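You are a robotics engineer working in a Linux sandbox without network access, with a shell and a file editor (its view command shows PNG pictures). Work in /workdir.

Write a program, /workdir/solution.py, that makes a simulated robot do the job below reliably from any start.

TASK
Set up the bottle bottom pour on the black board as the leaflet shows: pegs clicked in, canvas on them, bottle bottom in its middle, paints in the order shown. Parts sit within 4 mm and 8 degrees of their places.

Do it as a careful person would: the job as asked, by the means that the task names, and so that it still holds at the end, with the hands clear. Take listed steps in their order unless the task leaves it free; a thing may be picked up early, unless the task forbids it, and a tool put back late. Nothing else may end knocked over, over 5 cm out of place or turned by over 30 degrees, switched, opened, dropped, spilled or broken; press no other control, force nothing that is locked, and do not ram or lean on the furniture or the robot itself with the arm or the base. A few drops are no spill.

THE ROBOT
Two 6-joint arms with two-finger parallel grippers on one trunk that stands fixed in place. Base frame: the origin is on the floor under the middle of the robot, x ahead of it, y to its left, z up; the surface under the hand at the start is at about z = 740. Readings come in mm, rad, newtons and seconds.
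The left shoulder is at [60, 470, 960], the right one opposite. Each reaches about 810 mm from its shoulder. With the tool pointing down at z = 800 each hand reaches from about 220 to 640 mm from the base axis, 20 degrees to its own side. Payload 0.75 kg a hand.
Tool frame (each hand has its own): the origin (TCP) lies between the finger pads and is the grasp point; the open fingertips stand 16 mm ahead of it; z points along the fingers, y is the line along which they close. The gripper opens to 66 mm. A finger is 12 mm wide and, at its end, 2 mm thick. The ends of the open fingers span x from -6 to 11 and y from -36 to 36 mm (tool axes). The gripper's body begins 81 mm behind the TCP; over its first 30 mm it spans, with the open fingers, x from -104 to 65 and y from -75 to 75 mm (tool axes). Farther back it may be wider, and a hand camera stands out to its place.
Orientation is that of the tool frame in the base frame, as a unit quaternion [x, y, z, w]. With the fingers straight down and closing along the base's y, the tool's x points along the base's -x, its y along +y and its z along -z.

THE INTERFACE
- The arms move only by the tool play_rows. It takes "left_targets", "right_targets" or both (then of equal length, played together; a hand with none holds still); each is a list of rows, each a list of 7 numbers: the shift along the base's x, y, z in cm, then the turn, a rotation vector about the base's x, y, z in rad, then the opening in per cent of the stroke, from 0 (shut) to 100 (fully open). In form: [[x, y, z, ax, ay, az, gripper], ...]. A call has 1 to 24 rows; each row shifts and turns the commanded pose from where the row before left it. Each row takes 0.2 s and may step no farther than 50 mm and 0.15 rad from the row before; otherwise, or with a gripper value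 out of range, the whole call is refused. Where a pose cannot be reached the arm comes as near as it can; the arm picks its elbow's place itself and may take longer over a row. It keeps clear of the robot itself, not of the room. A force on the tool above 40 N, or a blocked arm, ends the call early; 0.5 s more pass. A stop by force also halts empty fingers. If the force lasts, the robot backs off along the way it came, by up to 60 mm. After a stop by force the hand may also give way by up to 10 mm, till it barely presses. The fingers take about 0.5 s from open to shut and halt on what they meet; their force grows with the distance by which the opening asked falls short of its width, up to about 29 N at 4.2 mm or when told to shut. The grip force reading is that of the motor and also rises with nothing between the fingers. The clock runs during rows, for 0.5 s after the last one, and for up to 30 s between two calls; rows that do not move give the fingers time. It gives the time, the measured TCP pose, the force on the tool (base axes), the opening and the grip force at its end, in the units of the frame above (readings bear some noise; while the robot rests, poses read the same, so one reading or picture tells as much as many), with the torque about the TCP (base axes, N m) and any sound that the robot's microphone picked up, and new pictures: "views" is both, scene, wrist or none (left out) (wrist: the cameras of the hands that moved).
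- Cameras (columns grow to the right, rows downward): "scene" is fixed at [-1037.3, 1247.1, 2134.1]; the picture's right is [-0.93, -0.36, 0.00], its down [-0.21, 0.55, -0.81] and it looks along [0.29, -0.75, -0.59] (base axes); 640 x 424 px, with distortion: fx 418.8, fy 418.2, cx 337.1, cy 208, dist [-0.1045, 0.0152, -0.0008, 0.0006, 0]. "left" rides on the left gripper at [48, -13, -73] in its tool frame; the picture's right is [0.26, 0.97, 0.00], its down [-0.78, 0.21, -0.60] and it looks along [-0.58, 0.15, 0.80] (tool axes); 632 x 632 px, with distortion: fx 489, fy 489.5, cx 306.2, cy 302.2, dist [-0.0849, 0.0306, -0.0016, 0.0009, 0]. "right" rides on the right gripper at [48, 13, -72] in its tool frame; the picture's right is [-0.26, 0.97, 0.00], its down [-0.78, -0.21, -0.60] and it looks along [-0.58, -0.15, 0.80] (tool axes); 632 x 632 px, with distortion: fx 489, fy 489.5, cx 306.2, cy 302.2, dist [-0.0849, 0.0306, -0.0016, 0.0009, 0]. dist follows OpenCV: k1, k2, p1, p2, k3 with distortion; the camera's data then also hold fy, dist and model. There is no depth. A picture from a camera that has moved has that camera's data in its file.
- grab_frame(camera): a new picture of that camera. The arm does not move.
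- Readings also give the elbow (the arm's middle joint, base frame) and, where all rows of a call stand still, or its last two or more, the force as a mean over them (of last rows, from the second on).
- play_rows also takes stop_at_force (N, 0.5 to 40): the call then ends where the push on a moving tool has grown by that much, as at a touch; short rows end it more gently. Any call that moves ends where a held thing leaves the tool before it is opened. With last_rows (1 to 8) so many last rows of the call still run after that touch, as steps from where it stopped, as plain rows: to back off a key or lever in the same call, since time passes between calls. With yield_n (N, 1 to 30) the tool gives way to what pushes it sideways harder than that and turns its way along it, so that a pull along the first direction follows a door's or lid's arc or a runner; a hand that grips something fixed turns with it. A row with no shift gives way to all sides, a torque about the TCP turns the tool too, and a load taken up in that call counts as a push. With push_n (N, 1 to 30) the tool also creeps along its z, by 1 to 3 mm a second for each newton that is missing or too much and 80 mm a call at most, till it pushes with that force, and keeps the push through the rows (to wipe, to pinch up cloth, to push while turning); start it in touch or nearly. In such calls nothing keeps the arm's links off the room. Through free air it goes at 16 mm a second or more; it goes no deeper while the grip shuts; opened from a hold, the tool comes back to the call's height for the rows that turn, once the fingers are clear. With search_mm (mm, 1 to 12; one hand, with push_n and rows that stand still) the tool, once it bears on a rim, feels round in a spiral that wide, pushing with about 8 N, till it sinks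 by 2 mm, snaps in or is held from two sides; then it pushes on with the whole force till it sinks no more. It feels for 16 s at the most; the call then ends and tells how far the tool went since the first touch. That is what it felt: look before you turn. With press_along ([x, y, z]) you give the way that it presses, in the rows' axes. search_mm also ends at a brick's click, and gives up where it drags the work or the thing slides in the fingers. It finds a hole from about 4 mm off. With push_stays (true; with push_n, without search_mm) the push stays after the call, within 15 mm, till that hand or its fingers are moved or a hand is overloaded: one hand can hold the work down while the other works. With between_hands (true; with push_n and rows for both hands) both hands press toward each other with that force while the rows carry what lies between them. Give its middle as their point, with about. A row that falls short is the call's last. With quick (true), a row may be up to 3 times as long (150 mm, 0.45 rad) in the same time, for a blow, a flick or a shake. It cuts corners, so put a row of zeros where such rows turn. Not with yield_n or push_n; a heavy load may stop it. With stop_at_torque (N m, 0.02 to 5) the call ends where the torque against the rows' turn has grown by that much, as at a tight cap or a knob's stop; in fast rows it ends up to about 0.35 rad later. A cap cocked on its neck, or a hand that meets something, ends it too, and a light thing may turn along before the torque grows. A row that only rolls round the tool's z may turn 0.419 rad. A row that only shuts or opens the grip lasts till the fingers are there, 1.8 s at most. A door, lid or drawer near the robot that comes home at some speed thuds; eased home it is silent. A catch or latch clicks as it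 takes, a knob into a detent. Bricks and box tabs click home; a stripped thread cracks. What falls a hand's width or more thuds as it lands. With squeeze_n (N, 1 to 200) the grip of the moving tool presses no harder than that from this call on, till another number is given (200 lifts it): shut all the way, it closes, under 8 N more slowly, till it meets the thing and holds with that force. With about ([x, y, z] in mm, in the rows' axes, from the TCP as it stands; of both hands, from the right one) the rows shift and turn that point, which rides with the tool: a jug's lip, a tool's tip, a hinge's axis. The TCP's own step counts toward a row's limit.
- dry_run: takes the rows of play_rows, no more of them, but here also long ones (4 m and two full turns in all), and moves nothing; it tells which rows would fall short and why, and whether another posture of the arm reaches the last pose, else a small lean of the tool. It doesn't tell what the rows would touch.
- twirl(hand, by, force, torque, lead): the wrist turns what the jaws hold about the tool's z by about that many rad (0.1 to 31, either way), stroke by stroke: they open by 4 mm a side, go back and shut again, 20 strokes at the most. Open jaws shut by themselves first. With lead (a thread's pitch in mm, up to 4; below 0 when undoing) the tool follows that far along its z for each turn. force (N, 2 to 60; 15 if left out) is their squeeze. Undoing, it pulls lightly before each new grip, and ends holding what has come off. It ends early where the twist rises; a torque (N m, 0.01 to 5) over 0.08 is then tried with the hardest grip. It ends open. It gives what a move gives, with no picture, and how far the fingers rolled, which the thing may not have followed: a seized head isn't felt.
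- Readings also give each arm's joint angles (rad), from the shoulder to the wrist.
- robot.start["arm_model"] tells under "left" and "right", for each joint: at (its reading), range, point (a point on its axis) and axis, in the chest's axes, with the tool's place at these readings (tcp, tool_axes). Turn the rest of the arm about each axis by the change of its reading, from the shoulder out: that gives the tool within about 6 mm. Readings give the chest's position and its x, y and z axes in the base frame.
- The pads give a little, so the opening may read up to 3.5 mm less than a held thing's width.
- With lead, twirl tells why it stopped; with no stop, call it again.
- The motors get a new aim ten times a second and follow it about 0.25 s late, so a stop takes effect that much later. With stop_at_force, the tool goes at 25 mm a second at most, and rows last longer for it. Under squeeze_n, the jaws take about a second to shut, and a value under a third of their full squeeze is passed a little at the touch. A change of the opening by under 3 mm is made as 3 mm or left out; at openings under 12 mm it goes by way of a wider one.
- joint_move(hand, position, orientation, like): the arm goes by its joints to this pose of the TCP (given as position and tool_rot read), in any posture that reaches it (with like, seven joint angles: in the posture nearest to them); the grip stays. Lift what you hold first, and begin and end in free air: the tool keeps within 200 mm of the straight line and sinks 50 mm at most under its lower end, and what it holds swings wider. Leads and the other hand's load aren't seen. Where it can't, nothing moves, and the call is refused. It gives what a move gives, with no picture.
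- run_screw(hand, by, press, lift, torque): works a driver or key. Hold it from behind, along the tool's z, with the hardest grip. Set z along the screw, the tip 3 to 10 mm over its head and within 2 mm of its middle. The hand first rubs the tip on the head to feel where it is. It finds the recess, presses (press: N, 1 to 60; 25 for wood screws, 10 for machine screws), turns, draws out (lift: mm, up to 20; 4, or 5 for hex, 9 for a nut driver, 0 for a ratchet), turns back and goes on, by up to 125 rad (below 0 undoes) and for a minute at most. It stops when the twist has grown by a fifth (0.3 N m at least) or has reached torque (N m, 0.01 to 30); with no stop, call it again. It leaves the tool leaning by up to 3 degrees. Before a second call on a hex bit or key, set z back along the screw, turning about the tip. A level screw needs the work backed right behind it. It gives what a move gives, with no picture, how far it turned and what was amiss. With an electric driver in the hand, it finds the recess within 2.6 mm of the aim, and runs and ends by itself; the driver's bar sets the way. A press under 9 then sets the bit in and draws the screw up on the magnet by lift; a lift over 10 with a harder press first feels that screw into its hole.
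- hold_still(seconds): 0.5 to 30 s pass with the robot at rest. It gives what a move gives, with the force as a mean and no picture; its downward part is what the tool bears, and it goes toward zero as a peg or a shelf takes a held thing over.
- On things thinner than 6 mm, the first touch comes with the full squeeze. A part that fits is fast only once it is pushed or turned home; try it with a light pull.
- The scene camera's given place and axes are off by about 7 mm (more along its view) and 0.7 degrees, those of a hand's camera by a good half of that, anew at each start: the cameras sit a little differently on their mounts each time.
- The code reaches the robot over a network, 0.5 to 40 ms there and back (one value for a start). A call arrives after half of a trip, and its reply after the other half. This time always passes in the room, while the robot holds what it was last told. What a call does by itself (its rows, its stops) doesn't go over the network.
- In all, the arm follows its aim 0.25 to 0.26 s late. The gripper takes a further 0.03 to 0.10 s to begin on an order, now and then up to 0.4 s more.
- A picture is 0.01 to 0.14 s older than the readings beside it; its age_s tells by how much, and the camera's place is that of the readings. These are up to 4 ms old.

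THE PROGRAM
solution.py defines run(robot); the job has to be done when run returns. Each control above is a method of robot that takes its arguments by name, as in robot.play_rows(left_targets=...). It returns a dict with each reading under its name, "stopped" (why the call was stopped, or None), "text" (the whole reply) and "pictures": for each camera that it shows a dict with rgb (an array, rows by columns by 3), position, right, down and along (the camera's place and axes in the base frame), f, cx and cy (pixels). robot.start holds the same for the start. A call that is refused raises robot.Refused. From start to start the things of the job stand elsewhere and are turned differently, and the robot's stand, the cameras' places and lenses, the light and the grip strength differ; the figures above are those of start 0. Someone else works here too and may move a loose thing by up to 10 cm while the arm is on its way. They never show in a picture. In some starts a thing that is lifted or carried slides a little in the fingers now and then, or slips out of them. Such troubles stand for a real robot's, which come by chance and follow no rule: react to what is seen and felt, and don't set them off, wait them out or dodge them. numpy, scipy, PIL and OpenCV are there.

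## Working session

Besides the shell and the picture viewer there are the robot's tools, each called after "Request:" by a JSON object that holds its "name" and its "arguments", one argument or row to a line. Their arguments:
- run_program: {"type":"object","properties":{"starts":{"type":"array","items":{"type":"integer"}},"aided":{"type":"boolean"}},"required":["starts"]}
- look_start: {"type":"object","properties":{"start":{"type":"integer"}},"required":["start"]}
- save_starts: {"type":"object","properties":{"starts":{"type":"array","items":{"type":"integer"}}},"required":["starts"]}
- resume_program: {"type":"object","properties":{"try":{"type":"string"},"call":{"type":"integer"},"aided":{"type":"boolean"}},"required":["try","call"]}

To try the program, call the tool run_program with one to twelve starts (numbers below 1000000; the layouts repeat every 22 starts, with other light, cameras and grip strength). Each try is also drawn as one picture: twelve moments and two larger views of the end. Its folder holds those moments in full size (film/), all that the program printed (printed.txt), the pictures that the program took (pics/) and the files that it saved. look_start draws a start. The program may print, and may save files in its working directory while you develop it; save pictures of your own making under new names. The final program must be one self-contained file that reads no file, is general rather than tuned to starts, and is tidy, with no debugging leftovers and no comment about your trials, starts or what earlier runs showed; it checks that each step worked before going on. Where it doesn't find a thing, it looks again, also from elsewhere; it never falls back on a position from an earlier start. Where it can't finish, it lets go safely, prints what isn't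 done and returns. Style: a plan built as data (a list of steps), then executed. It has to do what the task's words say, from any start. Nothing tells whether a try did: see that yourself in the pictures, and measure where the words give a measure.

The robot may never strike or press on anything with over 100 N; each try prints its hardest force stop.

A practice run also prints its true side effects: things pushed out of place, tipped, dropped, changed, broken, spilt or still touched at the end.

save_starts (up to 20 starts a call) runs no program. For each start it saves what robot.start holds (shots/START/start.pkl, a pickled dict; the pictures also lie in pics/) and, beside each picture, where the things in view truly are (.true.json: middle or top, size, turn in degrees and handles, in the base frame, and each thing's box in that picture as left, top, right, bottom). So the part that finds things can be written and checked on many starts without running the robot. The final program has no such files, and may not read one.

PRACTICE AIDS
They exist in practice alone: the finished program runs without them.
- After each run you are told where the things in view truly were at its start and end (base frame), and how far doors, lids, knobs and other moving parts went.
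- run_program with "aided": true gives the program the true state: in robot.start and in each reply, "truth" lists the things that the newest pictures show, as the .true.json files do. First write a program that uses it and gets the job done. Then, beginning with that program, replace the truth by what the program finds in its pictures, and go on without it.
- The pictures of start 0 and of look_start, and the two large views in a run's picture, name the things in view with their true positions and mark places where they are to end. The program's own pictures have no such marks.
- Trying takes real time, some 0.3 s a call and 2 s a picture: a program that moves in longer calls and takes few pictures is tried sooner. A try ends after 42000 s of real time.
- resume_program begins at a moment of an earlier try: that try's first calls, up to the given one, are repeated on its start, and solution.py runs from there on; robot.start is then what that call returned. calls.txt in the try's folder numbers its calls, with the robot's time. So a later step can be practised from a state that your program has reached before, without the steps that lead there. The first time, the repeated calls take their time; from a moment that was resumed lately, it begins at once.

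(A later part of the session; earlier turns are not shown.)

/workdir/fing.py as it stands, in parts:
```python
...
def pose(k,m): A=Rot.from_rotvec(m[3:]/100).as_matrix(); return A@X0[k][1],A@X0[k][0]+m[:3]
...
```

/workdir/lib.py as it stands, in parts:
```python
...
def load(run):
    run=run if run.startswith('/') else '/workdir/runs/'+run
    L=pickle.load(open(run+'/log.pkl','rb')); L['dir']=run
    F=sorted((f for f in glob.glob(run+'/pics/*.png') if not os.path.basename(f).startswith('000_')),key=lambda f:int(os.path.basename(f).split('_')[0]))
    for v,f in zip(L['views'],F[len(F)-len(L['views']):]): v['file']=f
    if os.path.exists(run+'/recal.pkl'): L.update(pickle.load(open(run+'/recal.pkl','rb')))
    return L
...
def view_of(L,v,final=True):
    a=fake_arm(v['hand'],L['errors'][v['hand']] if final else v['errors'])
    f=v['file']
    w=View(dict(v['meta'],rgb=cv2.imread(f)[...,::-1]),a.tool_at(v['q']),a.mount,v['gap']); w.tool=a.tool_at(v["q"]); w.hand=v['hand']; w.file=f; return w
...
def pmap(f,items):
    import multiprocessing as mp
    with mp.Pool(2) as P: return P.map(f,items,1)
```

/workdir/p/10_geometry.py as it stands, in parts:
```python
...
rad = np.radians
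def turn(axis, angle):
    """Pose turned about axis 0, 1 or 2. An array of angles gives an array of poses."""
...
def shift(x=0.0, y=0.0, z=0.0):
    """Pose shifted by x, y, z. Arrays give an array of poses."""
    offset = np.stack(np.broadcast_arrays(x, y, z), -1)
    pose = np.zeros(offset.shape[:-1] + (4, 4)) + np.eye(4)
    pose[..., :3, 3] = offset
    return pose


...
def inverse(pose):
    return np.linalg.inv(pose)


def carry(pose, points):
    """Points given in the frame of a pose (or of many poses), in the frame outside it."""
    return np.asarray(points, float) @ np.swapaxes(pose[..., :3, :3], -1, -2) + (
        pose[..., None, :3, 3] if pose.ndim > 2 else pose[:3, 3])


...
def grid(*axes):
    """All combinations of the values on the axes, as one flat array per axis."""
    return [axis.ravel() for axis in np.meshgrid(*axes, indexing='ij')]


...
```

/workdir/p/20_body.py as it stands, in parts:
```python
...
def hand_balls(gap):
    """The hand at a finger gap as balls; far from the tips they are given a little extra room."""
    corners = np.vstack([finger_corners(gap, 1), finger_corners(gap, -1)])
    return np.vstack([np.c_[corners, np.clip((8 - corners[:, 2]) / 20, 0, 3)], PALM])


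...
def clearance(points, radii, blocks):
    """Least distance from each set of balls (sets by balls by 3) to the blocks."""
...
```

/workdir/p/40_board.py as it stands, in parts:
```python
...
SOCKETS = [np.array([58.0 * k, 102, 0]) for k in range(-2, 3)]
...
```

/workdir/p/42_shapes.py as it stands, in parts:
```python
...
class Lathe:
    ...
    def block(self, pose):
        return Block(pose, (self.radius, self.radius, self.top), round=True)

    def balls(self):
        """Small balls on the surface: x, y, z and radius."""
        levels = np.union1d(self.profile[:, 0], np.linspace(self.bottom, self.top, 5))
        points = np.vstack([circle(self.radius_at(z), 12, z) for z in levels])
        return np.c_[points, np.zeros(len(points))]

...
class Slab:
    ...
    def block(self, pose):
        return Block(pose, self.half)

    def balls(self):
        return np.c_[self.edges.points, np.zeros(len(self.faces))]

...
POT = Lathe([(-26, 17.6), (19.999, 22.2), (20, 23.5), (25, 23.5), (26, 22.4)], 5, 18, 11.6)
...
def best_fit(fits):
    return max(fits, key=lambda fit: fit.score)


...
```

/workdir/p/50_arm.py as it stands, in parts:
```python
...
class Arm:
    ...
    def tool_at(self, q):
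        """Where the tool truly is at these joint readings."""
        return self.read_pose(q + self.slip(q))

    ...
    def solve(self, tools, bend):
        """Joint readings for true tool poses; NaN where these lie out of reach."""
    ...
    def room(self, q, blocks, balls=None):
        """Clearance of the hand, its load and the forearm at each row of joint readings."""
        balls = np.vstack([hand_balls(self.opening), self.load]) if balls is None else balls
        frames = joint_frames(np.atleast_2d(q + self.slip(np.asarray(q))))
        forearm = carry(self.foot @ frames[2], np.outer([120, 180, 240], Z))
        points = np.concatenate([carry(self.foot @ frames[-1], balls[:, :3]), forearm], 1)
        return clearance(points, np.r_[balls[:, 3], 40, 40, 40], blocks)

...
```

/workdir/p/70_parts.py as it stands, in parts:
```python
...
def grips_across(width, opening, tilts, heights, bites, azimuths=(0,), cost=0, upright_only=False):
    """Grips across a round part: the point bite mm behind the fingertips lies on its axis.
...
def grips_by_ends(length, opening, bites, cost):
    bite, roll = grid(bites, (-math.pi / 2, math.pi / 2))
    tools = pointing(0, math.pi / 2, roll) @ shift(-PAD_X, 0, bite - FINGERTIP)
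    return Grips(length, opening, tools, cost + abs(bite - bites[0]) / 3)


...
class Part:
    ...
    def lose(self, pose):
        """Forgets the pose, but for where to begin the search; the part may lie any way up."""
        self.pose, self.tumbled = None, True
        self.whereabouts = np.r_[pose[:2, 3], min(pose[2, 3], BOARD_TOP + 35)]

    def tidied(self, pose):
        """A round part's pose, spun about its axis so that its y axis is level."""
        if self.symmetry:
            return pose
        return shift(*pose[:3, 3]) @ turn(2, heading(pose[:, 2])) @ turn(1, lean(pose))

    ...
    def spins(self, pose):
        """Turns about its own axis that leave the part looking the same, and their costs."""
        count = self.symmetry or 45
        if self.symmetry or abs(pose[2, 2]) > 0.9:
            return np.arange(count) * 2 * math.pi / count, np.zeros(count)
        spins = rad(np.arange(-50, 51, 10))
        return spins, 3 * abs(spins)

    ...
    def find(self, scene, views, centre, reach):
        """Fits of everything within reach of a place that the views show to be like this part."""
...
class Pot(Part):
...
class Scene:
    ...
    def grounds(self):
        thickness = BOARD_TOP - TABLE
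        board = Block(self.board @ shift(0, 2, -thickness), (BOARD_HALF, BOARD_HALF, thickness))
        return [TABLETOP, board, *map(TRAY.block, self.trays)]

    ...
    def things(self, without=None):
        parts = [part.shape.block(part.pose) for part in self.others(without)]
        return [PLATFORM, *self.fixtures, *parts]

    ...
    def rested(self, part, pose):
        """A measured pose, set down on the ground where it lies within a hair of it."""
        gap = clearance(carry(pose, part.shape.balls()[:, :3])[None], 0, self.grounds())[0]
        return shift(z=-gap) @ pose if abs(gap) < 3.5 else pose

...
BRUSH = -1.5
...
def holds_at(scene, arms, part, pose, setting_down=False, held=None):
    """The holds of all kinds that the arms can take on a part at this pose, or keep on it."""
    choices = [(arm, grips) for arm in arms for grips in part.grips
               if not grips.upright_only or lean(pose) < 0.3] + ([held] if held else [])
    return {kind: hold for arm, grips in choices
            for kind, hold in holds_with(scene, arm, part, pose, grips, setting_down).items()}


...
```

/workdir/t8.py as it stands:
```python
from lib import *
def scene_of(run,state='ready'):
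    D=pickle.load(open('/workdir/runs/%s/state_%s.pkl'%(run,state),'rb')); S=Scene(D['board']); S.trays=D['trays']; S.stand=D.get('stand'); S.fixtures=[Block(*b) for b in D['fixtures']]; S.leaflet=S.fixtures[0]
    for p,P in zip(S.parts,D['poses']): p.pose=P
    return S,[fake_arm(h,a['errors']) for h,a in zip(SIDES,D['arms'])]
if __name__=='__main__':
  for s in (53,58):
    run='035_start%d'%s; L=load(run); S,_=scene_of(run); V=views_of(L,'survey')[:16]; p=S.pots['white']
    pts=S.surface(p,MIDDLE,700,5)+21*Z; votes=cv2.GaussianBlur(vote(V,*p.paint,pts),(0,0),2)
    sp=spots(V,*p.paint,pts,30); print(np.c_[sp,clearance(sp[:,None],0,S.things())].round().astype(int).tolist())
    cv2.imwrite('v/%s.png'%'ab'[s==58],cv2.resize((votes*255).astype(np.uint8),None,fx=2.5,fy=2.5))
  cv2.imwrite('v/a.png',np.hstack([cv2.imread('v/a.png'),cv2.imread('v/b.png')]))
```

```bash
cd /workdir && cat > t28.py <<'E'
from t8 import *
run='043_start102'; L=load(run); S,A=scene_of(run,'green_paint'); a=A[1]; P=S.board@shift(*SOCKETS[4]+13.5*Z); B=[POT.block(P)]
M={m['n']:m for m in L['moves']}
for n,op in ((1050,55),(1052,66)):
    a.opening=op; q=np.linspace(M[n]['q0'],M[n]['q'],16); print(n,a.room(q,B).round(1))
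T=a.tool_at(M[1049]['q']); print('pot in tool',carry(inverse(T),P[:3,3]),'tool axes\n',T[:3,:3],'socket',P[:3,3])
T=a.tool_at(M[1050]['q']); print('pot in tool',carry(inverse(T),P[:3,3]))
for v in L['views'][183:186]:
    for t in v['truth']:
        if 'yellow' in t['name']: print(t)
for name,k,r,n,tag in L['log']:
    if 1047<n<1053: print(n,name,r.get('time'),r.get('right_finger_gap'),r.get('right_grip_force'),k.get('right_targets',[[0]*7])[0][6])
E
python t28.py; ls runs/043_start102/film
```

```text
1050 [ 4.5  4.6  4.7  4.7  4.6  4.5  4.5  4.5  4.4  4.4  4.4  4.4  5.1  6.8  9.2 11.8]
1052 [14.7 12.6 11.7 11.7 11.8 12.  12.3 12.7 13.2 13.9 14.7 15.7 18.2 21.7 24.8 27.6]
pot in tool [ 4.59 -0.26  6.17] tool axes
 [[-0.14 -0.94  0.32]
 [-0.41  0.34  0.85]
 [-0.9  -0.01 -0.43]] socket [562.01 -80.57 774.5 ]
pot in tool [44.87  1.01 25.33]
{'name': 'yellow paint pot', 'centre': [556.0, -84.0, 793.0], 'size': [47.0, 47.0, 52.0], 'yaw': 175.0, 'tilt': 2, 'foot_top_z': [765.0, 820.0]}
{'name': 'yellow paint pot', 'centre': [552.0, -77.0, 776.0], 'size': [47.0, 47.0, 52.0], 'yaw': -162.0, 'tilt': 64, 'foot_top_z': [736.0, 816.0]}
{'name': 'yellow paint pot', 'centre': [552.0, -77.0, 776.0], 'size': [47.0, 47.0, 52.0], 'yaw': -162.0, 'tilt': 64, 'foot_top_z': [736.0, 816.0]}
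1048 play_rows 1278.7 55.5 0.0 83.33333333333333
1049 play_rows 1279.8 55.5 0.1 83.33333333333333
1050 play_rows 1282.3 55.5 0.0 83.33333333333333
1051 play_rows 1284.5 66.0 0.1 100.0
1052 joint_move 1286.5 66.0 0.1 0
00_0s.png
01_49s.png
02_85s.png
03_136s.png
04_191s.png
05_327s.png
06_450s.png
07_653s.png
08_764s.png
09_945s.png
10_1106s.png
11_1332s.png
```

```bash
cd /workdir && cat > t29.py <<'E'
from t8 import *
run='043_start102'; L=load(run); S,A=scene_of(run,'green_paint'); p=S.pots['yellow']; P=S.board@shift(*SOCKETS[4]+13.5*Z); p.lose(P)
V=[view_of(L,L['views'][k]) for k in (186,187)]; f=best_fit(p.find(S,V,p.whereabouts,50)); p.pose=S.rested(p,f.pose); pose=p.tidied(p.pose); print(pose,f.share)
pickle.dump(p.pose,open('tilted102.pkl','wb'))
g=p.grips[2]; spins,_=p.spins(pose); spin,grip=grid(np.arange(len(spins)),np.arange(len(g.tools))); tools=pose@turn(2,spins[spin])@g.tools[grip]; tools=tools[tools[:,2,2]<-0.2]; hand=hand_balls(g.opening)
pts=carry(tools,hand[:,:3]); a=clearance(pts,hand[:,3],S.grounds()); b=clearance(pts,hand[:,3],S.things(p)); print(len(tools),(a>BRUSH).sum(),(b>BRUSH).sum(),((a>BRUSH)&(b>BRUSH)).sum())
print([np.isfinite(arm.solve(tools[(a>BRUSH)&(b>BRUSH)],bend)[:,0]).sum() for arm in A for bend in (1,-1)])
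body=carry(pose,p.shape.balls()[::2,:3]); print([[clearance((body+away*Z)[None],0,[B])[0].round(1) for B in S.things(p)+S.grounds()] for away in (0,15,45)][1])
print(len(holds_at(S,A,p,pose)))
E
python t29.py
```

```text
[[ -0.37  -0.52  -0.77 556.15]
 [  0.23  -0.86   0.47 -73.99]
 [ -0.9    0.     0.44 775.68]
 [  0.     0.     0.     1.  ]] 0.9635036496350365
584 154 88 0
[np.int64(0), np.int64(0), np.int64(0), np.int64(0)]
[np.float64(200.0), np.float64(80.7), np.float64(200.0), np.float64(200.0), np.float64(200.0), np.float64(53.0), np.float64(146.7), np.float64(171.5), np.float64(200.0), np.float64(46.1), np.float64(124.3), np.float64(171.5), np.float64(113.6), np.float64(4.2), np.float64(57.5), np.float64(23.5), np.float64(2.5), np.float64(45.5), np.float64(200.0)]
0
```

```bash
cd /workdir && cat > t30.py <<'E'
"""pots tipped in their sockets: can they be taken?"""
from t8 import *
extra={'none':[], 'low':[grips_across(38,46,[50,58,65,75,90,105,120,130],[-8,-14],[8,4],cost=2.5)], 'ends':[grips_by_ends(52,60,[6,0,-6],3)], 'shallow':[grips_across(41,48,[50,65,75,90,105,120,130],[4,-2],[5],cost=2.5)]}
def one(run):
    S,A=scene_of(run,'yellow_paint'); out={k:[] for k in extra}; base=Pot.grips; order=('navy','white','turquoise','green','yellow')
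    for k in (4,3,2,1,0):
        p=S.pots[order[k]]
        for az in range(0,360,45):
            P=S.board@shift(*SOCKETS[k])@turn(2,rad(az))@shift(9,0,14.8)@turn(1,rad(64)); pose=p.tidied(P)
            if clearance(carry(P,POT.balls()[:,:3])[None],0,S.things(p))[0]<0: continue
            b=min((h.cost for h in holds_at(S,A,p,pose).values()),default=99)
            for name,g in extra.items():
                p.grips=g; out[name].append(min(b,min((h.cost for h in holds_at(S,A,p,pose).values()),default=99)) if b>6 else b); del p.grips
        p.pose=None
    return out
R=pmap(one,['043_start98','043_start100','043_start106','042_start93'])
for name in extra:
    c=np.concatenate([r[name] for r in R]); print(name,len(c),'none',(c>50).mean().round(2),'>8',(c>8).mean().round(2))
c=np.min([np.concatenate([r[n] for r in R]) for n in extra],0); print('all',(c>50).mean(),(c>8).mean())
S,A=scene_of('043_start102','green_paint'); p=S.pots['yellow']; pose=p.tidied(pickle.load(open('tilted102.pkl','rb')))
for name,g in extra.items(): p.grips=g; print(name,min((h.cost for h in holds_at(S,A,p,pose).values()),default=99))
E
OMP_NUM_THREADS=1 python t30.py
```

```text
none 112 none 0.29 >8 0.33
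low 112 none 0.17 >8 0.25
ends 112 none 0.12 >8 0.18
shallow 112 none 0.12 >8 0.15
all 0.08035714285714286 0.125
none 99
low 8.613803253976418
ends 7.586183387364201
shallow 4.81475222933433
```

```bash
cd /workdir && ls && wc -l p/*.py && cat build.sh && cat p/10_geometry.py p/20_body.py
```

```text
__pycache__
bad.pkl
bfit.py
build.sh
cal.py
cal2.py
calchk.py
calx.py
calx2.py
chk.py
d
dev.py
ed.py
fing.py
fing2.py
lib.py
mont.py
old
p
p_bak1
p_bak2
pics
potviews.pkl
recal.py
res.sh
runs
shots
show.py
solution.py
start0
t1.py
t10.py
t11.py
t12.py
t13.py
t14.py
t15.py
t16.out
t16.py
t17.py
t18.py
t19.py
t2.py
t20.py
t21.py
t22.py
t23.py
t24.out
t24.py
t25.py
t26.py
t27.py
t28.py
t29.py
t3.out
t3.py
t30.py
t4.py
t5.py
t6.py
t7.py
t8.py
t9.py
tab.py
tab2.py
tc.py
tilted102.pkl
v
world.py
   130 p/10_geometry.py
   103 p/20_body.py
   222 p/30_view.py
    51 p/40_board.py
   278 p/42_shapes.py
   311 p/50_arm.py
    57 p/60_calibrate.py
   499 p/70_parts.py
   200 p/80_lookout.py
   350 p/85_worker.py
    42 p/90_run.py
  2243 total
#!/bin/bash
# build.sh [dev files...]: solution.py = p/*.py + dev files
cd /workdir; cat p/*.py > solution.py; for f in "$@"; do cat d/$f.py >> solution.py; done; python -m py_compile solution.py && wc -l solution.py
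"""Sets up the bottle bottom pour: pegs, canvas, bottle bottom and paints on the black board.

The arms first calibrate themselves on the markings of the board. Every part is then found by
fitting its outline to pictures of the hand cameras, brought to its place and looked at again.
Lengths are in mm, angles in rad; a pose is a 4 x 4 matrix in the calibrated base frame.
"""
import contextlib
import copy
import functools
import itertools
import math
from dataclasses import dataclass

import cv2
import numpy as np
from scipy.optimize import least_squares
from scipy.spatial import ConvexHull
from scipy.spatial.transform import Rotation


class Trouble(Exception):
    """Something did not go as planned; the step looks again and has another go."""


class Stuck(Trouble):
    """A part cannot be seen or got at, as things lie."""


# ------------------------------------------------------------------------------ geometry

X, Y, Z = np.eye(3)
rad = np.radians


def turn(axis, angle):
    """Pose turned about axis 0, 1 or 2. An array of angles gives an array of poses."""
    angle = np.asarray(angle, float)
    i, j = (axis + 1) % 3, (axis + 2) % 3
    pose = np.zeros(angle.shape + (4, 4))
    pose[..., axis, axis] = pose[..., 3, 3] = 1
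    pose[..., i, i] = pose[..., j, j] = np.cos(angle)
    pose[..., j, i] = np.sin(angle)
    pose[..., i, j] = -np.sin(angle)
    return pose


def shift(x=0.0, y=0.0, z=0.0):
    """Pose shifted by x, y, z. Arrays give an array of poses."""
    offset = np.stack(np.broadcast_arrays(x, y, z), -1)
    pose = np.zeros(offset.shape[:-1] + (4, 4)) + np.eye(4)
    pose[..., :3, 3] = offset
    return pose


def make_pose(rotation, position):
    pose = shift(*position)
    pose[:3, :3] = rotation
    return pose


def twist(vector):
    """Pose from a shift and a rotation vector."""
    return make_pose(Rotation.from_rotvec(vector[3:]).as_matrix(), vector[:3])


def difference(a, b):
    """Shift and rotation vector, in base axes, that take pose b to pose a."""
    rotation = Rotation.from_matrix(a[:3, :3] @ b[:3, :3].T)
    return np.r_[a[:3, 3] - b[:3, 3], rotation.as_rotvec()]


def displaced(pose, step):
    """The pose shifted and turned about its own origin, in base axes."""
    return make_pose(twist(step)[:3, :3] @ pose[:3, :3], pose[:3, 3] + step[:3])


def inverse(pose):
    return np.linalg.inv(pose)


def carry(pose, points):
    """Points given in the frame of a pose (or of many poses), in the frame outside it."""
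    return np.asarray(points, float) @ np.swapaxes(pose[..., :3, :3], -1, -2) + (
        pose[..., None, :3, 3] if pose.ndim > 2 else pose[:3, 3])


def norm(vector):
    return np.linalg.norm(vector, axis=-1)


def unit(vector):
    return vector / np.maximum(norm(vector), 1e-9)[..., None]


def wrap(angle, period=2 * math.pi):
    return (angle + period / 2) % period - period / 2


def heading(vector):
    return math.atan2(vector[1], vector[0])


def lean(pose):
    """Angle between the z axis of a pose and the vertical."""
    return math.acos(np.clip(pose[2, 2], -1, 1))


def on_level(pose, z):
    """The pose, set upright at a height."""
    return shift(*pose[:2, 3], z) @ turn(2, heading(pose[:, 0]))


def grid(*axes):
    """All combinations of the values on the axes, as one flat array per axis."""
    return [axis.ravel() for axis in np.meshgrid(*axes, indexing='ij')]


def circle(radius, count, z=0.0):
    angles = np.arange(count) * 2 * math.pi / count
    return np.stack([radius * np.cos(angles), radius * np.sin(angles), np.full(count, z)], 1)


DOWNWARD = turn(1, math.pi)


def pointing(azimuth, tilt, roll=0.0):
    """Orientation with z down, tilted toward an azimuth and then rolled about z."""
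    return turn(2, azimuth) @ turn(1, -np.asarray(tilt)) @ DOWNWARD @ turn(2, roll)


# ------------------------------------------------------------------------------ the robot's body

SHOULDERS = {'left': (60, 470, 960), 'right': (60, -470, 960)}
SIDES = {'left': 1, 'right': -1}
JOINT_SLOTS = [0, 1, 3, 4, 5, 6]
JOINT_SIGNS = {'left': np.array([-1, 1, 1, -1, 1, -1]), 'right': np.ones(6)}
JOINT_RANGES = np.array([[-3.054, -1.815, 0.035, -3.054, -1.832, -3.054],
                         [3.054, 1.221, 3.106, 3.054, 2.199, 3.054]])
JOINT_AXES = [2, 1, 1, 2, 1, 2]
ELBOW_OFFSET, LINK, HAND = 60.0, 300.0, 199.7
STROKE = 66.0
FINGERTIP = 16.0


def joint_frames(q):
    """Frames of the six joints and of the tool, seen from the shoulder."""
    links = [shift(), shift(ELBOW_OFFSET, 0, LINK), shift(z=LINK), shift(), shift(), shift(z=HAND)]
    frames, pose = [], np.eye(4)
    for j, (axis, link) in enumerate(zip(JOINT_AXES, links)):
        pose = pose @ turn(axis, q[..., j])
        frames.append(pose)
        pose = pose @ link
    return frames + [pose]


def jacobian(q):
    """How the tool shifts and turns with each joint."""
    *frames, tool = joint_frames(q)
    axes = np.stack([frame[..., :3, axis] for frame, axis in zip(frames, JOINT_AXES)], -2)
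    levers = np.stack([(tool - frame)[..., :3, 3] for frame in frames], -2)
    return np.swapaxes(np.concatenate([np.cross(axes, levers), axes], -1), -1, -2)


def joint_angles(tool, bend):
    """Angles for tool poses seen from the shoulder, with the wrist bent to side +1 or -1."""
    wrist = tool[..., :3, 3] - HAND * tool[..., :3, 2]
    upper, kink = math.hypot(ELBOW_OFFSET, LINK), math.atan2(ELBOW_OFFSET, LINK)
    cosine = (norm(wrist) ** 2 - upper ** 2 - LINK ** 2) / (2 * upper * LINK)
    elbow = np.arccos(np.where(abs(cosine) < 1, cosine, np.nan))
    waist = np.arctan2(wrist[..., 1], wrist[..., 0])
    shoulder = (np.arctan2(norm(wrist[..., :2]), wrist[..., 2]) - kink
                - np.arctan2(LINK * np.sin(elbow), upper + LINK * np.cos(elbow)))
    m = np.swapaxes(turn(2, waist) @ turn(1, shoulder + elbow + kink), -1, -2) @ tool
    return np.stack([waist, shoulder, elbow + kink,
                     np.arctan2(bend * m[..., 1, 2], bend * m[..., 0, 2]),
                     bend * np.arccos(np.clip(m[..., 2, 2], -1, 1)),
                     np.arctan2(bend * m[..., 2, 1], -bend * m[..., 2, 0])], -1)


# Sections of a finger: z, least and greatest x, and y of its two faces beyond half the gap.
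FINGER = np.array([[16, -2, 8, 0, 2.5], [8, -5, 10, 0.7, 6], [0, -7.5, 11.5, 1.5, 9],
                   [-10, -11, 13.5, 2.5, 13.5], [-20, -14.5, 15.5, 3, 17.5],
                   [-30, -18, 17.5, 4, 22], [-40, -21, 20, 5, 26], [-54, -25, 25, 5, 32],
                   [-70, -22, 22, 4, 33]])
# The rest of the hand as balls: x, y, z and radius.
PALM = np.array([(x, y, -91, 16) for x in (-9, 9) for y in range(-63, 64, 18)]
                + [(x, y, z, 16) for x, z in ((-94, -106), (-102, -123), (-76, -132), (-66, -116))
                   for y in (-12, 12)]
                + [(55, y, -82, 13) for y in (-13, 13)]
                + [(34, 0, -92, 14), (-45, 0, -125, 22), (0, 0, -125, 38), (0, 0, -160, 48),
                   (0, 0, -200, 42)], float)


def finger_corners(gap, side):
    return np.array([(x, side * (gap / 2 + y), z) for z, x0, x1, y0, y1 in FINGER
                     for x in (x0, (x0 + x1) / 2, x1) for y in (y0, y1)])


def hand_balls(gap):
    """The hand at a finger gap as balls; far from the tips they are given a little extra room."""
    corners = np.vstack([finger_corners(gap, 1), finger_corners(gap, -1)])
    return np.vstack([np.c_[corners, np.clip((8 - corners[:, 2]) / 20, 0, 3)], PALM])


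@dataclass
class Block:
    """An obstacle: a box, or a cylinder about z, centred on a pose."""
    pose: np.ndarray
    half: tuple
    round: bool = False

    def distance(self, points):
        local = abs((points - self.pose[:3, 3]) @ self.pose[:3, :3])
        if self.round:
            outside = [np.hypot(local[..., 0], local[..., 1]) - self.half[0]]
        else:
            outside = [local[..., 0] - self.half[0], local[..., 1] - self.half[1]]
        outside = np.array(outside + [local[..., 2] - self.half[2]])
        return np.sqrt((np.maximum(outside, 0) ** 2).sum(0)) + np.minimum(outside.max(0), 0)


def clearance(points, radii, blocks):
    """Least distance from each set of balls (sets by balls by 3) to the blocks."""
    least = np.full(len(points), 200.0)
    middles = points.mean(1)
    spreads = (norm(points - middles[:, None]) + radii).max(1)
    for block in blocks:
        near = block.distance(middles) - spreads < least
        if near.any():
            least[near] = np.minimum(least[near], (block.distance(points[near]) - radii).min(1))
    return least
```

```bash
cd /workdir && cat p/70_parts.py
```

```text
# ------------------------------------------------------------------------------ the parts

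PAD_X = 2.5


@dataclass(eq=False)
class Grips:
    """Tool poses in a part's frame at which the fingers, opened so far, shut on the same width.

    Grips of the same kind leave the part lying alike in the hand.
    """
    width: float
    opening: float
    tools: np.ndarray
    costs: np.ndarray
    kinds: np.ndarray = None
    upright_only: bool = False


def grips_across(width, opening, tilts, heights, bites, azimuths=(0,), cost=0, upright_only=False):
    """Grips across a round part: the point bite mm behind the fingertips lies on its axis.

    Seen end-on, a part with a plain top shows nothing of how it slides; such grips cost more.
    """
    tilt, height, bite, azimuth, roll = grid(rad(tilts), heights, bites, rad(azimuths), (0, np.pi))
    tools = shift(z=height) @ pointing(azimuth, tilt, roll) @ shift(-PAD_X, 0, bite - FINGERTIP)
    costs = cost + abs(height - heights[0]) / 10 + abs(bite - bites[0]) / 3
    if len(azimuths) == 1:
        sight = np.arccos(abs(tools[:, 2, :3] @ unit(np.array([45, 0, -82]))))
        costs += 22 * np.clip(rad(28) - sight, 0, None)
    return Grips(width, opening, tools, costs, upright_only=upright_only)


def grips_by_ends(length, opening, bites, cost):
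    bite, roll = grid(bites, (-math.pi / 2, math.pi / 2))
    tools = pointing(0, math.pi / 2, roll) @ shift(-PAD_X, 0, bite - FINGERTIP)
    return Grips(length, opening, tools, cost + abs(bite - bites[0]) / 3)


def grips_by_edge(level_tools, asides):
    """Grips on the faces of the canvas, the hand pitched just enough to clear what lies below.

    A pitched hand is raised, so that both of its open fingers keep as far from the canvas.
    """
    kind, pitch = grid(np.arange(len(level_tools)), rad(np.arange(14, 42, 2)))
    pitched = level_tools[kind] @ turn(0, pitch * np.sign(level_tools[kind, 2, 1]))
    costs = 12 * (pitch - pitch[0]) + abs(asides[kind]) / 40
    return Grips(17, 40, shift(z=17 * pitch ** 2) @ pitched, costs, kinds=kind)


class Part:
    """A thing to be set in place: its shape, its last known pose, how it is found and held.

    A part without symmetry is round. attitudes lists the tilts in which it can be put down on the
    way, with their costs. An outline counts as found with least_share of it and least_hits points.
    """
    symmetry, attitudes, squeeze, tolerance = 0, [], 200, 2.3
    least_share, least_hits, doubt = 0.55, 40, 0.15

    def __init__(self, name):
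        self.name, self.pose, self.whereabouts, self.tumbled = name, None, AHEAD, False

    def lose(self, pose):
        """Forgets the pose, but for where to begin the search; the part may lie any way up."""
        self.pose, self.tumbled = None, True
        self.whereabouts = np.r_[pose[:2, 3], min(pose[2, 3], BOARD_TOP + 35)]

    def tidied(self, pose):
        """A round part's pose, spun about its axis so that its y axis is level."""
        if self.symmetry:
            return pose
        return shift(*pose[:3, 3]) @ turn(2, heading(pose[:, 2])) @ turn(1, lean(pose))

    def spun_like(self, pose, other):
        """A round part's pose, spun about its axis so that it comes nearest to another."""
        if self.symmetry:
            return pose
        m = inverse(pose) @ other
        return pose @ turn(2, math.atan2(m[1, 0] - m[0, 1], m[0, 0] + m[1, 1]))

    def spins(self, pose):
        """Turns about its own axis that leave the part looking the same, and their costs."""
        count = self.symmetry or 45
        if self.symmetry or abs(pose[2, 2]) > 0.9:
            return np.arange(count) * 2 * math.pi / count, np.zeros(count)
        spins = rad(np.arange(-50, 51, 10))
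        return spins, 3 * abs(spins)

    def hanging(self, grip):
        """What a grip becomes once the part is lifted."""
        return grip

    def keeping(self, grips, grip):
        """The grips in which the part can be set down from this one."""
        return Grips(grips.width, grips.opening, grip[None], np.zeros(1))

    def miss(self, goal):
        """How far the part lies from a pose, and by what angle it is turned from it."""
        error = inverse(goal) @ self.pose
        spin = wrap(heading(error[:, 0]), 2 * math.pi / self.symmetry) if self.symmetry else 0
        return norm(error[:3, 3]), math.hypot(lean(error), spin)

    def seated(self, goal, slack):
        distance, angle = self.miss(goal)
        return distance < self.tolerance + slack and angle < rad(5 + slack)

    def fit(self, views, pose, freedom, spans, floor=-math.inf):
        fit = fit_outline(views, self.shape.outline, pose, freedom, spans,
                          self.layer, self.contrast, floor)
        fit.pose = self.spun_like(fit.pose, pose)
        return fit

    def credible(self, views, fit):
        return fit.share > self.least_share and fit.hits > self.least_hits

    def find(self, scene, views, centre, reach):
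        """Fits of everything within reach of a place that the views show to be like this part."""
        surface = functools.partial(scene.surface, self, centre, reach)
        freedom, fits = [5] * 3 + [self.doubt] * 3, []
        for near, poses in self.guesses(views, surface) if views else ():
            for pose in poses:
                fit = self.fit(near, pose, freedom, (5, 3, 2, 1.5, 1.2), scene.floor(pose))
                if self.credible(near, fit):
                    fits.append(fit)
        return fits


class Peg(Part):
    shape, layer, contrast = PEG, staticmethod(red_light), 10
    least_share, least_hits, doubt = 0.45, 25, 0.3
    attitudes, clicked, pressed = [(rad(90), 0.0)], False, False
    grips = [grips_across(19, 27, [0, 15, 30, 34, 38, 42, 46, 50, 54, 58, 65, 75, 90, 105, 120, 130,
                                   140, 150, 165, 180], [6, 10], [6, 3.5]),
             grips_by_ends(35, 43, [6, 3.5], 1.0),
             grips_across(19, 23, range(50, 131, 5), [6, 0], [3], cost=3.0),
             grips_across(8, 15, [90, 105, 120, 135, 150], [-14.5], [4, 2], cost=4.0)]
    thumb = grips_across(0, 0, [0, 10, 20], [PEG.top], [0])

    def in_hole(self, goal):
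        distance, angle = self.miss(goal)
        return distance < 8 and angle < 0.25

    def seated(self, goal, slack):
        return self.clicked and self.in_hole(goal)

    def guesses(self, views, surface):
        for spot in spots(views, redness, 90, surface(3) + 11 * Z, 7):
            near = showing(views, spot)
            poses = lying(spot, rad([95, 0, 180]), 12)
            offsets = offsets_within(9, 3, (-6, 0, 6))
            poses = seek_outline(near, PEG.outline, poses, offsets, redness, 2.5, 25)
            reverse = [shift(*pose[:3, 2] * 10) @ pose @ turn(0, math.pi) for pose in poses[:3]]
            yield near, poses[:3] + reverse + [pose for pose in poses[3:] if lean(pose) < 0.1]


class Pot(Part):
    layer, contrast, squeeze, least_hits, tolerance = staticmethod(colours), 14, 12, 50, 3.6
    attitudes = [(0, 0.0), (rad(83), 2.0)]
    grips = [grips_across(47, 56, [0, 10, 20, 30], [22], [12], upright_only=True),
             grips_across(47, 53, [38, 44, 47, 50, 54, 58, 62, 66, 70], [22], [7],
                          cost=0.5, upright_only=True),
             grips_across(42, 55, [34, 38, 42, 46, 50, 54, 58, 65, 75, 90, 105, 120, 130, 140, 150],
                          [4, 8], [12], cost=0.3)]

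    def __init__(self, paint):
        super().__init__(f'{paint} paint')
        self.paint, self.shape = PAINTS[paint], PLAIN_POT if paint == 'white' else POT

    def credible(self, views, fit):
        spine = [(0, 0, z) for z in (-20, -10, 0)] if lean(fit.pose) > 1 else circle(9, 5, POT.top)
        return (super().credible(views, fit)
                and vote(views, *self.paint, carry(fit.pose, spine)).mean() > 0.4)

    def guesses(self, views, surface):
        on_end = 50, POT.top, (0, 180, 22, 158), 6, (-11, -4, 2, 8)
        on_side = 21, 0, (83, 60, 105), 16, (-1, 6, 13)[:2 + self.tumbled]
        for height, depth, tilts, count, rises in (on_end, on_side):
            for spot in spots(views, *self.paint, surface(5) + height * Z, 6, span=9):
                near, offsets = showing(views, spot), offsets_within(12, 4, rises)
                poses = lying(spot - depth * Z, rad(tilts if self.tumbled else tilts[:1]), count)
                poses = seek_outline(near, self.shape.outline, poses, offsets, colours, 3, 14)
                yield near, poses[:3 + 2 * self.tumbled]


class BottleBottom(Part):
    shape, layer, contrast, symmetry = DOME, staticmethod(darkness), 25, 5
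    squeeze, least_share, attitudes = 5, 0.6, [(0, 0.0)]
    grips = [grips_across(57, STROKE, [0, 10, 20, 30, 40], [-5, -3], [4.5], range(0, 72, 12))]

    def guesses(self, views, surface):
        for spot in spots(views, blueness, 30, surface(6) + 17.5 * Z, 4):
            near = showing(views, spot)
            poses = shift(*spot - 5 * Z) @ turn(2, rad(np.arange(0, 72, 9)))
            offsets = offsets_within(12, 2, (-4.5, 0, 4.5))
            yield near, seek_outline(near, DOME.outline, poses, offsets, darkness, 3, 20)[:2]


class Canvas(Part):
    """Taken by its faces at an edge, it lines up with the fingers and hangs aslant."""
    shape, layer, contrast, symmetry = CANVAS, staticmethod(colours), 14, 4
    least_hits, doubt = 70, 0.1
    asides, rolls = grid([0, -24, 24, -36, 36], rad([-90, 90]))
    grips = [grips_by_edge(shift(8 - CANVAS.radius, asides) @ pointing(0, math.pi / 2, rolls),
                           asides)]

    def hanging(self, grip):
        return shift(z=-grip[2, 3]) @ grip @ turn(0, math.asin(grip[2, 2]) * np.sign(grip[2, 1]))

    def keeping(self, grips, grip):
        return grips_by_edge(self.hanging(grip)[None], np.zeros(1))

    def guesses(self, views, surface):
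        for level in (TABLE + 50, TABLE + 35, TABLE + 18):
            tops = surface(25) * [1, 1, 0] + (level + CANVAS.top) * Z
            for spot in spots(views, brightness, 120, tops, 2):
                near = showing(views, spot, 6)
                yield near, scan(near, CANVAS.outline, spot - CANVAS.top * Z, 150,
                                 rad(np.arange(0, 90, 10)), colours, 14)


# ------------------------------------------------------------------------------ the scene

class Scene:
    """What is known of the table: the boards, the leaflet and the parts."""

    def __init__(self, board):
        self.board, self.leaflet, self.stand, self.trays, self.fixtures = board, None, None, [], []
        self.pegs = [Peg(f'peg {k + 1}') for k in range(len(HOLES))]
        self.canvas, self.dome = Canvas('canvas'), BottleBottom('bottle bottom')
        self.pots = {paint: Pot(paint) for paint in PAINTS}
        self.parts = [*self.pegs, self.canvas, self.dome, *self.pots.values()]

    def add_leaflet(self, leaflet):
        self.leaflet = Block(leaflet @ SHEET @ shift(z=-60), (213, 153, 62))
        self.fixtures.append(self.leaflet)

    def add_stand(self):
        """The canvas lies on a cross on its tray, which has a rack at its other end."""
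        tray = min(self.trays, key=lambda pose: norm(pose[:3, 3] - self.canvas.pose[:3, 3]))
        side = np.sign(carry(inverse(tray), self.canvas.pose[:3, 3])[0])
        self.stand = tray @ shift(50 * side, 0, 15)
        self.fixtures += [Block(self.stand, (81, 10, 19)), Block(self.stand, (10, 81, 19)),
                          Block(tray @ shift(-113 * side, 0, 6), (13.5, 85, 10.5))]

    def move_board(self, pose):
        """The board takes along what stands on it."""
        for part in self.others(None):
            if self.heights(part.pose[:3, 3]) > BOARD_TOP - 1:
                part.pose = pose @ inverse(self.board) @ part.pose
        self.board = pose

    def grounds(self):
        thickness = BOARD_TOP - TABLE
        board = Block(self.board @ shift(0, 2, -thickness), (BOARD_HALF, BOARD_HALF, thickness))
        return [TABLETOP, board, *map(TRAY.block, self.trays)]

    def others(self, part):
        return [other for other in self.parts if other is not part and other.pose is not None]

    def things(self, without=None):
        parts = [part.shape.block(part.pose) for part in self.others(without)]
        return [PLATFORM, *self.fixtures, *parts]

    def blocks(self):
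        return self.grounds() + self.things()

    def heights(self, points, part=None):
        """Heights of what a part would rest on at these points."""
        supports = self.grounds()
        if part is self.dome and self.canvas.pose is not None:
            supports.append(CANVAS.block(self.canvas.pose))
        return np.max([np.where(block.distance(points * [1, 1, 0] + block.pose[2, 3] * Z) < 0,
                                block.pose[2, 3] + block.half[2], TABLE) for block in supports], 0)

    def vacant(self, part, points):
        """Whether the middle of a part could be at these points, for all the other things."""
        blocks = [self.leaflet] + [other.shape.block(other.pose) for other in self.others(part)]
        return np.min([block.distance(points) for block in blocks], 0) > 0.4 * part.shape.top

    def surface(self, part, centre, reach, step):
        """A grid on the ground where a part may lie; NaN where the room is taken."""
        points = level_grid(centre, reach, step)
        points[..., 2] = self.heights(points, part)
        if part is not self.canvas:
            points[~self.vacant(part, points + min(part.shape.radius, part.shape.top) * Z)] = np.nan
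        return points

    def floor(self, pose):
        """The level below which nothing shows of a part that is sunk into the board."""
        sunk = lean(pose) < 0.4 and self.heights(pose[:3, 3]) > BOARD_TOP - 1
        return BOARD_TOP + 1 if sunk else -math.inf

    def rested(self, part, pose):
        """A measured pose, set down on the ground where it lies within a hair of it."""
        gap = clearance(carry(pose, part.shape.balls()[:, :3])[None], 0, self.grounds())[0]
        return shift(z=-gap) @ pose if abs(gap) < 3.5 else pose

    def inset(self, points):
        """How far points lie within the span of the boards, and so from the table's edges."""
        square = np.stack(grid([-1, 1], [-1, 1], [0]), 1)
        corners = np.vstack([carry(b.pose, square * b.half) for b in self.grounds()[1:]])
        return -(np.insert(points[:, :2], 2, 1, 1) @ ConvexHull(corners[:, :2]).equations.T).max(1)

    def free_spots(self, part):
        """Points on flat ground, well within the span of the boards, with room for a part."""
        spots = np.stack(grid(np.arange(280, 700, 12.0), np.arange(-420, 421, 12.0), [1]), 1)
        spots = spots[self.inset(spots) > 35]
        heights = self.heights(spots[:, None] + circle(part.shape.top + 2, 12))
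        spots[:, 2] = heights[:, 0]
        pits = carry(self.board, SOCKETS + HOLES)
        pit_radii = np.array([22] * len(SOCKETS) + [5] * len(HOLES))
        room = clearance(spots[:, None] + np.outer([10, 25, 40], Z), 0, self.things(part))
        return spots[(np.ptp(heights, axis=1) < 1) & (room > part.shape.radius + 12)
                     & (norm(spots[:, None] - pits) > pit_radii + part.shape.top + 4).all(1)]


# ------------------------------------------------------------------------------ planning holds

HOVER = 45.0
# Where nothing else will do, the padded model of the hand may reach this far into a thing.
BRUSH = -1.5


@dataclass
class Hold:
    """How an arm holds a part at some pose, and the way by which the hand comes and goes.

    hover and lifted are the joint readings at the far end of that way, without and with the part.
    """
    arm: Arm
    grips: Grips
    pose: np.ndarray
    tool: np.ndarray
    way: np.ndarray
    hover: np.ndarray
    lifted: np.ndarray
    cost: float


def holds_with(scene, arm, part, pose, grips, setting_down):
    """The best hold of each kind that an arm can take with these grips on a part at this pose."""
    spins, spin_costs = part.spins(pose)
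    spin, grip = grid(np.arange(len(spins)), np.arange(len(grips.tools)))
    poses = pose @ turn(2, spins[spin])
    tools = poses @ grips.tools[grip]
    downward = tools[:, 2, 2] < -0.2
    spin, grip, poses, tools = spin[downward], grip[downward], poses[downward], tools[downward]
    backward = -tools[:, :3, 2]
    ways = [0 * backward + Z, backward, unit(backward * [1, 1, 0] + 0.15 * Z)]
    ways = ways[2:] if part is scene.canvas else ways[:1] if setting_down else ways
    hand, body = hand_balls(grips.opening), carry(pose, part.shape.balls()[::2, :3])
    grounds, things, best = scene.grounds(), scene.things(part), {}
    for way, bend in itertools.product(ways, (1, -1)):
        q = np.array([arm.solve(shift(*(way * away).T) @ tools, bend)
                      for away in (0, HOVER / 3, HOVER)])
        sag = 2 * CANVAS.radius * backward[:, 2]
        lifted = arm.solve(shift(z=sag + 22) @ tools, bend) if part is scene.canvas else q[-1]
        fine = np.flatnonzero(abs(np.diff([*q, lifted], axis=0)).max((0, 2), initial=0) < 0.6)
        beside = [clearance(carry(tools[fine], hand[:, :3]) + away * way[fine, None], hand[:, 3],
                            [part.shape.block(pose)]) for away in (0, 8, 16, 28)]
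        fine = fine[np.min(beside, 0) > np.minimum(beside[0], 1) + BRUSH]
        above_ground = arm.room(q[0, fine], grounds, hand)
        fine, above_ground = fine[above_ground > BRUSH], above_ground[above_ground > BRUSH]
        rooms = [arm.room(step[fine], things + grounds * (k > 0), hand) for k, step in enumerate(q)]
        if not setting_down and part is not scene.canvas:
            rooms += [clearance(body + away * way[fine, None], 0, things + grounds) + 3
                      for away in (HOVER / 3, HOVER)]
        room = np.min(rooms, 0)
        costs = (awkwardness(q[:, fine]).max(0)
                 + spin_costs[spin[fine]] + grips.costs[grip[fine]] / 2
                 + 0.25 * np.clip(10 - np.minimum(room, above_ground + 10), 0, None)
                 + 3 * np.clip(1.2 - np.minimum(room, above_ground + 0.5), 0, None)
                 + 0.5 * (1 - way[fine, 2]) + 0.6 * (1 + tools[fine, 2, 2])
                 + 1.5 * arm.discouragement(tools[fine]))
        if len(arm.load):
            costs += arm.detour(lifted[fine])
        for k, cost in zip(fine[room > BRUSH], costs[room > BRUSH]):
            kind = (arm, grips, grip[k] if grips.kinds is None else grips.kinds[grip[k]])
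            if kind not in best or cost < best[kind].cost:
                best[kind] = Hold(arm, grips, poses[k], tools[k], way[k], q[-1, k], lifted[k], cost)
    return best


def holds_at(scene, arms, part, pose, setting_down=False, held=None):
    """The holds of all kinds that the arms can take on a part at this pose, or keep on it."""
    choices = [(arm, grips) for arm in arms for grips in part.grips
               if not grips.upright_only or lean(pose) < 0.3] + ([held] if held else [])
    return {kind: hold for arm, grips in choices
            for kind, hold in holds_with(scene, arm, part, pose, grips, setting_down).items()}


def cheapest_pair(firsts, seconds):
    """Of two sets of holds, the pair of one kind that costs least: cost, first and second."""
    pairs = [(hold.cost + seconds[kind].cost, hold, seconds[kind])
             for kind, hold in firsts.items() if kind in seconds]
    return min(pairs, key=lambda pair: pair[0], default=(math.inf, None, None))


def stopovers(scene, part, arms):
    """Poses at which a part can rest within easy reach of these arms, with what they cost.

    Close to the table's edge a part that topples could roll off, so such places cost more.
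    """
    spots = scene.free_spots(part)
    risk = np.clip(120 - scene.inset(spots), 0, None) / 40
    strain = np.max([abs(norm(spots[:, :2] - arm.foot[:2, 3]) - 440) for arm in arms], 0)
    strain += 100 * risk - np.minimum(clearance(spots[:, None] + 25 * Z, 0, scene.things(part)), 90)
    while np.isfinite(strain).any():
        k = strain.argmin()
        for tilt, cost in part.attitudes:
            for pose in lying(np.zeros(3), [tilt], 12):
                lowest = carry(pose, part.shape.balls()[:, :3])[:, 2].min()
                yield shift(*spots[k] - lowest * Z) @ pose, cost + risk[k]
        strain[norm(spots - spots[k]) < 40] = math.inf


def plan_move(scene, arms, part, goal, held=None, regrip=False):
    """The next move of a part, to its goal or to a stop on the way: the holds at its two ends.

    held gives the arm and its grip if the part is in the hand already; regrip asks for a new one.
    """
    sources = ({(*held, 0): Hold(*held, None, held[0].tool, Z, None, None, 0.0)} if held
               else holds_at(scene, arms, part, part.tidied(part.pose)))
    targets = holds_at(scene, arms, part, goal, True, None if regrip and part.attitudes else held)
    if not sources or not targets:
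        raise Stuck(f'no hand can {"set down" if sources else "take"} the {part.name}')
    least, *best = cheapest_pair(sources, targets)
    ends = [min(holds.values(), key=lambda hold: hold.cost) for holds in (sources, targets)]
    bound = ends[0].cost + ends[1].cost + 4
    arms = [arm for arm in arms if arm in (ends[0].arm, ends[1].arm)]
    for count, (pose, cost) in enumerate(stopovers(scene, part, arms) if part.attitudes else []):
        if least < bound + count / 20 or count > 150:
            break
        between = holds_at(scene, arms, part, pose, True, held)
        there, *pair = cheapest_pair(sources, between)
        anew = {kind: hold for kind, hold in between.items() if kind[:2] != held}
        total = there + min(cheapest_pair(anew, targets)[0], 30) + cost + 1
        if total < least:
            least, best = total, pair
    if best[0] is None:
        raise Stuck(f'there is no way to bring the {part.name} to its place')
    return best


@dataclass
class Push:
    """How an arm slides the canvas to a new pose with its shut fingers, from start to end."""
    arm: Arm
    hover: np.ndarray
    start: np.ndarray
    end: np.ndarray
    result: np.ndarray
    cost: float


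def pushes(scene, arms, side, distance):
    """The ways to push the canvas along the x axis of one of its poses."""
    slants = grid(rad(range(-135, 181, 45)), rad(range(0, 61, 15)), rad(range(0, 360, 45)))
    tools = side @ shift(-CANVAS.radius - 16) @ pointing(*slants) @ shift(-PAD_X, 0, -FINGERTIP)
    path = [shift(*way) @ tools for way in (HOVER * Z, 0 * Z, (distance + 10) * side[:3, 0])]
    hand, canvas = hand_balls(0), [CANVAS.block(side)]
    blocks = scene.grounds() + scene.things(scene.canvas)
    for arm, bend in itertools.product(arms, (1, -1)):
        q = np.array([arm.solve(poses, bend) for poses in path])
        fine = np.flatnonzero(abs(np.diff(q, axis=0)).max((0, 2)) < 0.6)
        room = np.min([arm.room(step[fine], blocks + canvas * (k < 2), hand)
                       for k, step in enumerate(q)], 0)
        costs = awkwardness(q[:, fine]).max(0) + abs(slants[0][fine]) * slants[1][fine]
        for k, cost in zip(fine[room > 4], costs[room > 4]):
            yield Push(arm, q[0, k], path[1][k], path[2][k], side @ shift(distance), cost)


def hindrance(scene, arms, part):
    """What it costs to take a part; of one that is not seen, how close the canvas is to it."""
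    if part.pose is None:
        return 50 - norm((scene.canvas.pose[:3, 3] - part.whereabouts)[:2]) / 5
    holds = holds_at(scene, arms, part, part.tidied(part.pose))
    return min((hold.cost for hold in holds.values()), default=50)


def plan_push(scene, arms, part):
    """The push of the canvas that does most to lay a part open, or None if none is any use.

    Beyond 25 mm from the middle of its stand the canvas tips, and cannot be pushed again.
    """
    pose, best = scene.canvas.pose, None
    if pose is None or norm((pose - scene.stand)[:2, 3]) > 30:
        return None
    least = hindrance(scene, arms, part) - 1
    for side, reach in itertools.product(pose @ turn(2, rad([0, 90, 180, 270])), (25, 40, 55)):
        distance = reach - (side - scene.stand)[:3, 3] @ side[:3, 0]
        push = min(pushes(scene, arms, side, distance), key=lambda push: push.cost, default=None)
        if push and distance > 10:
            scene.canvas.pose = push.result
            total = hindrance(scene, arms, part) + push.cost / 2 + reach / 15
            scene.canvas.pose = pose
            if total < least:
                least, best = total, push
    return best
```

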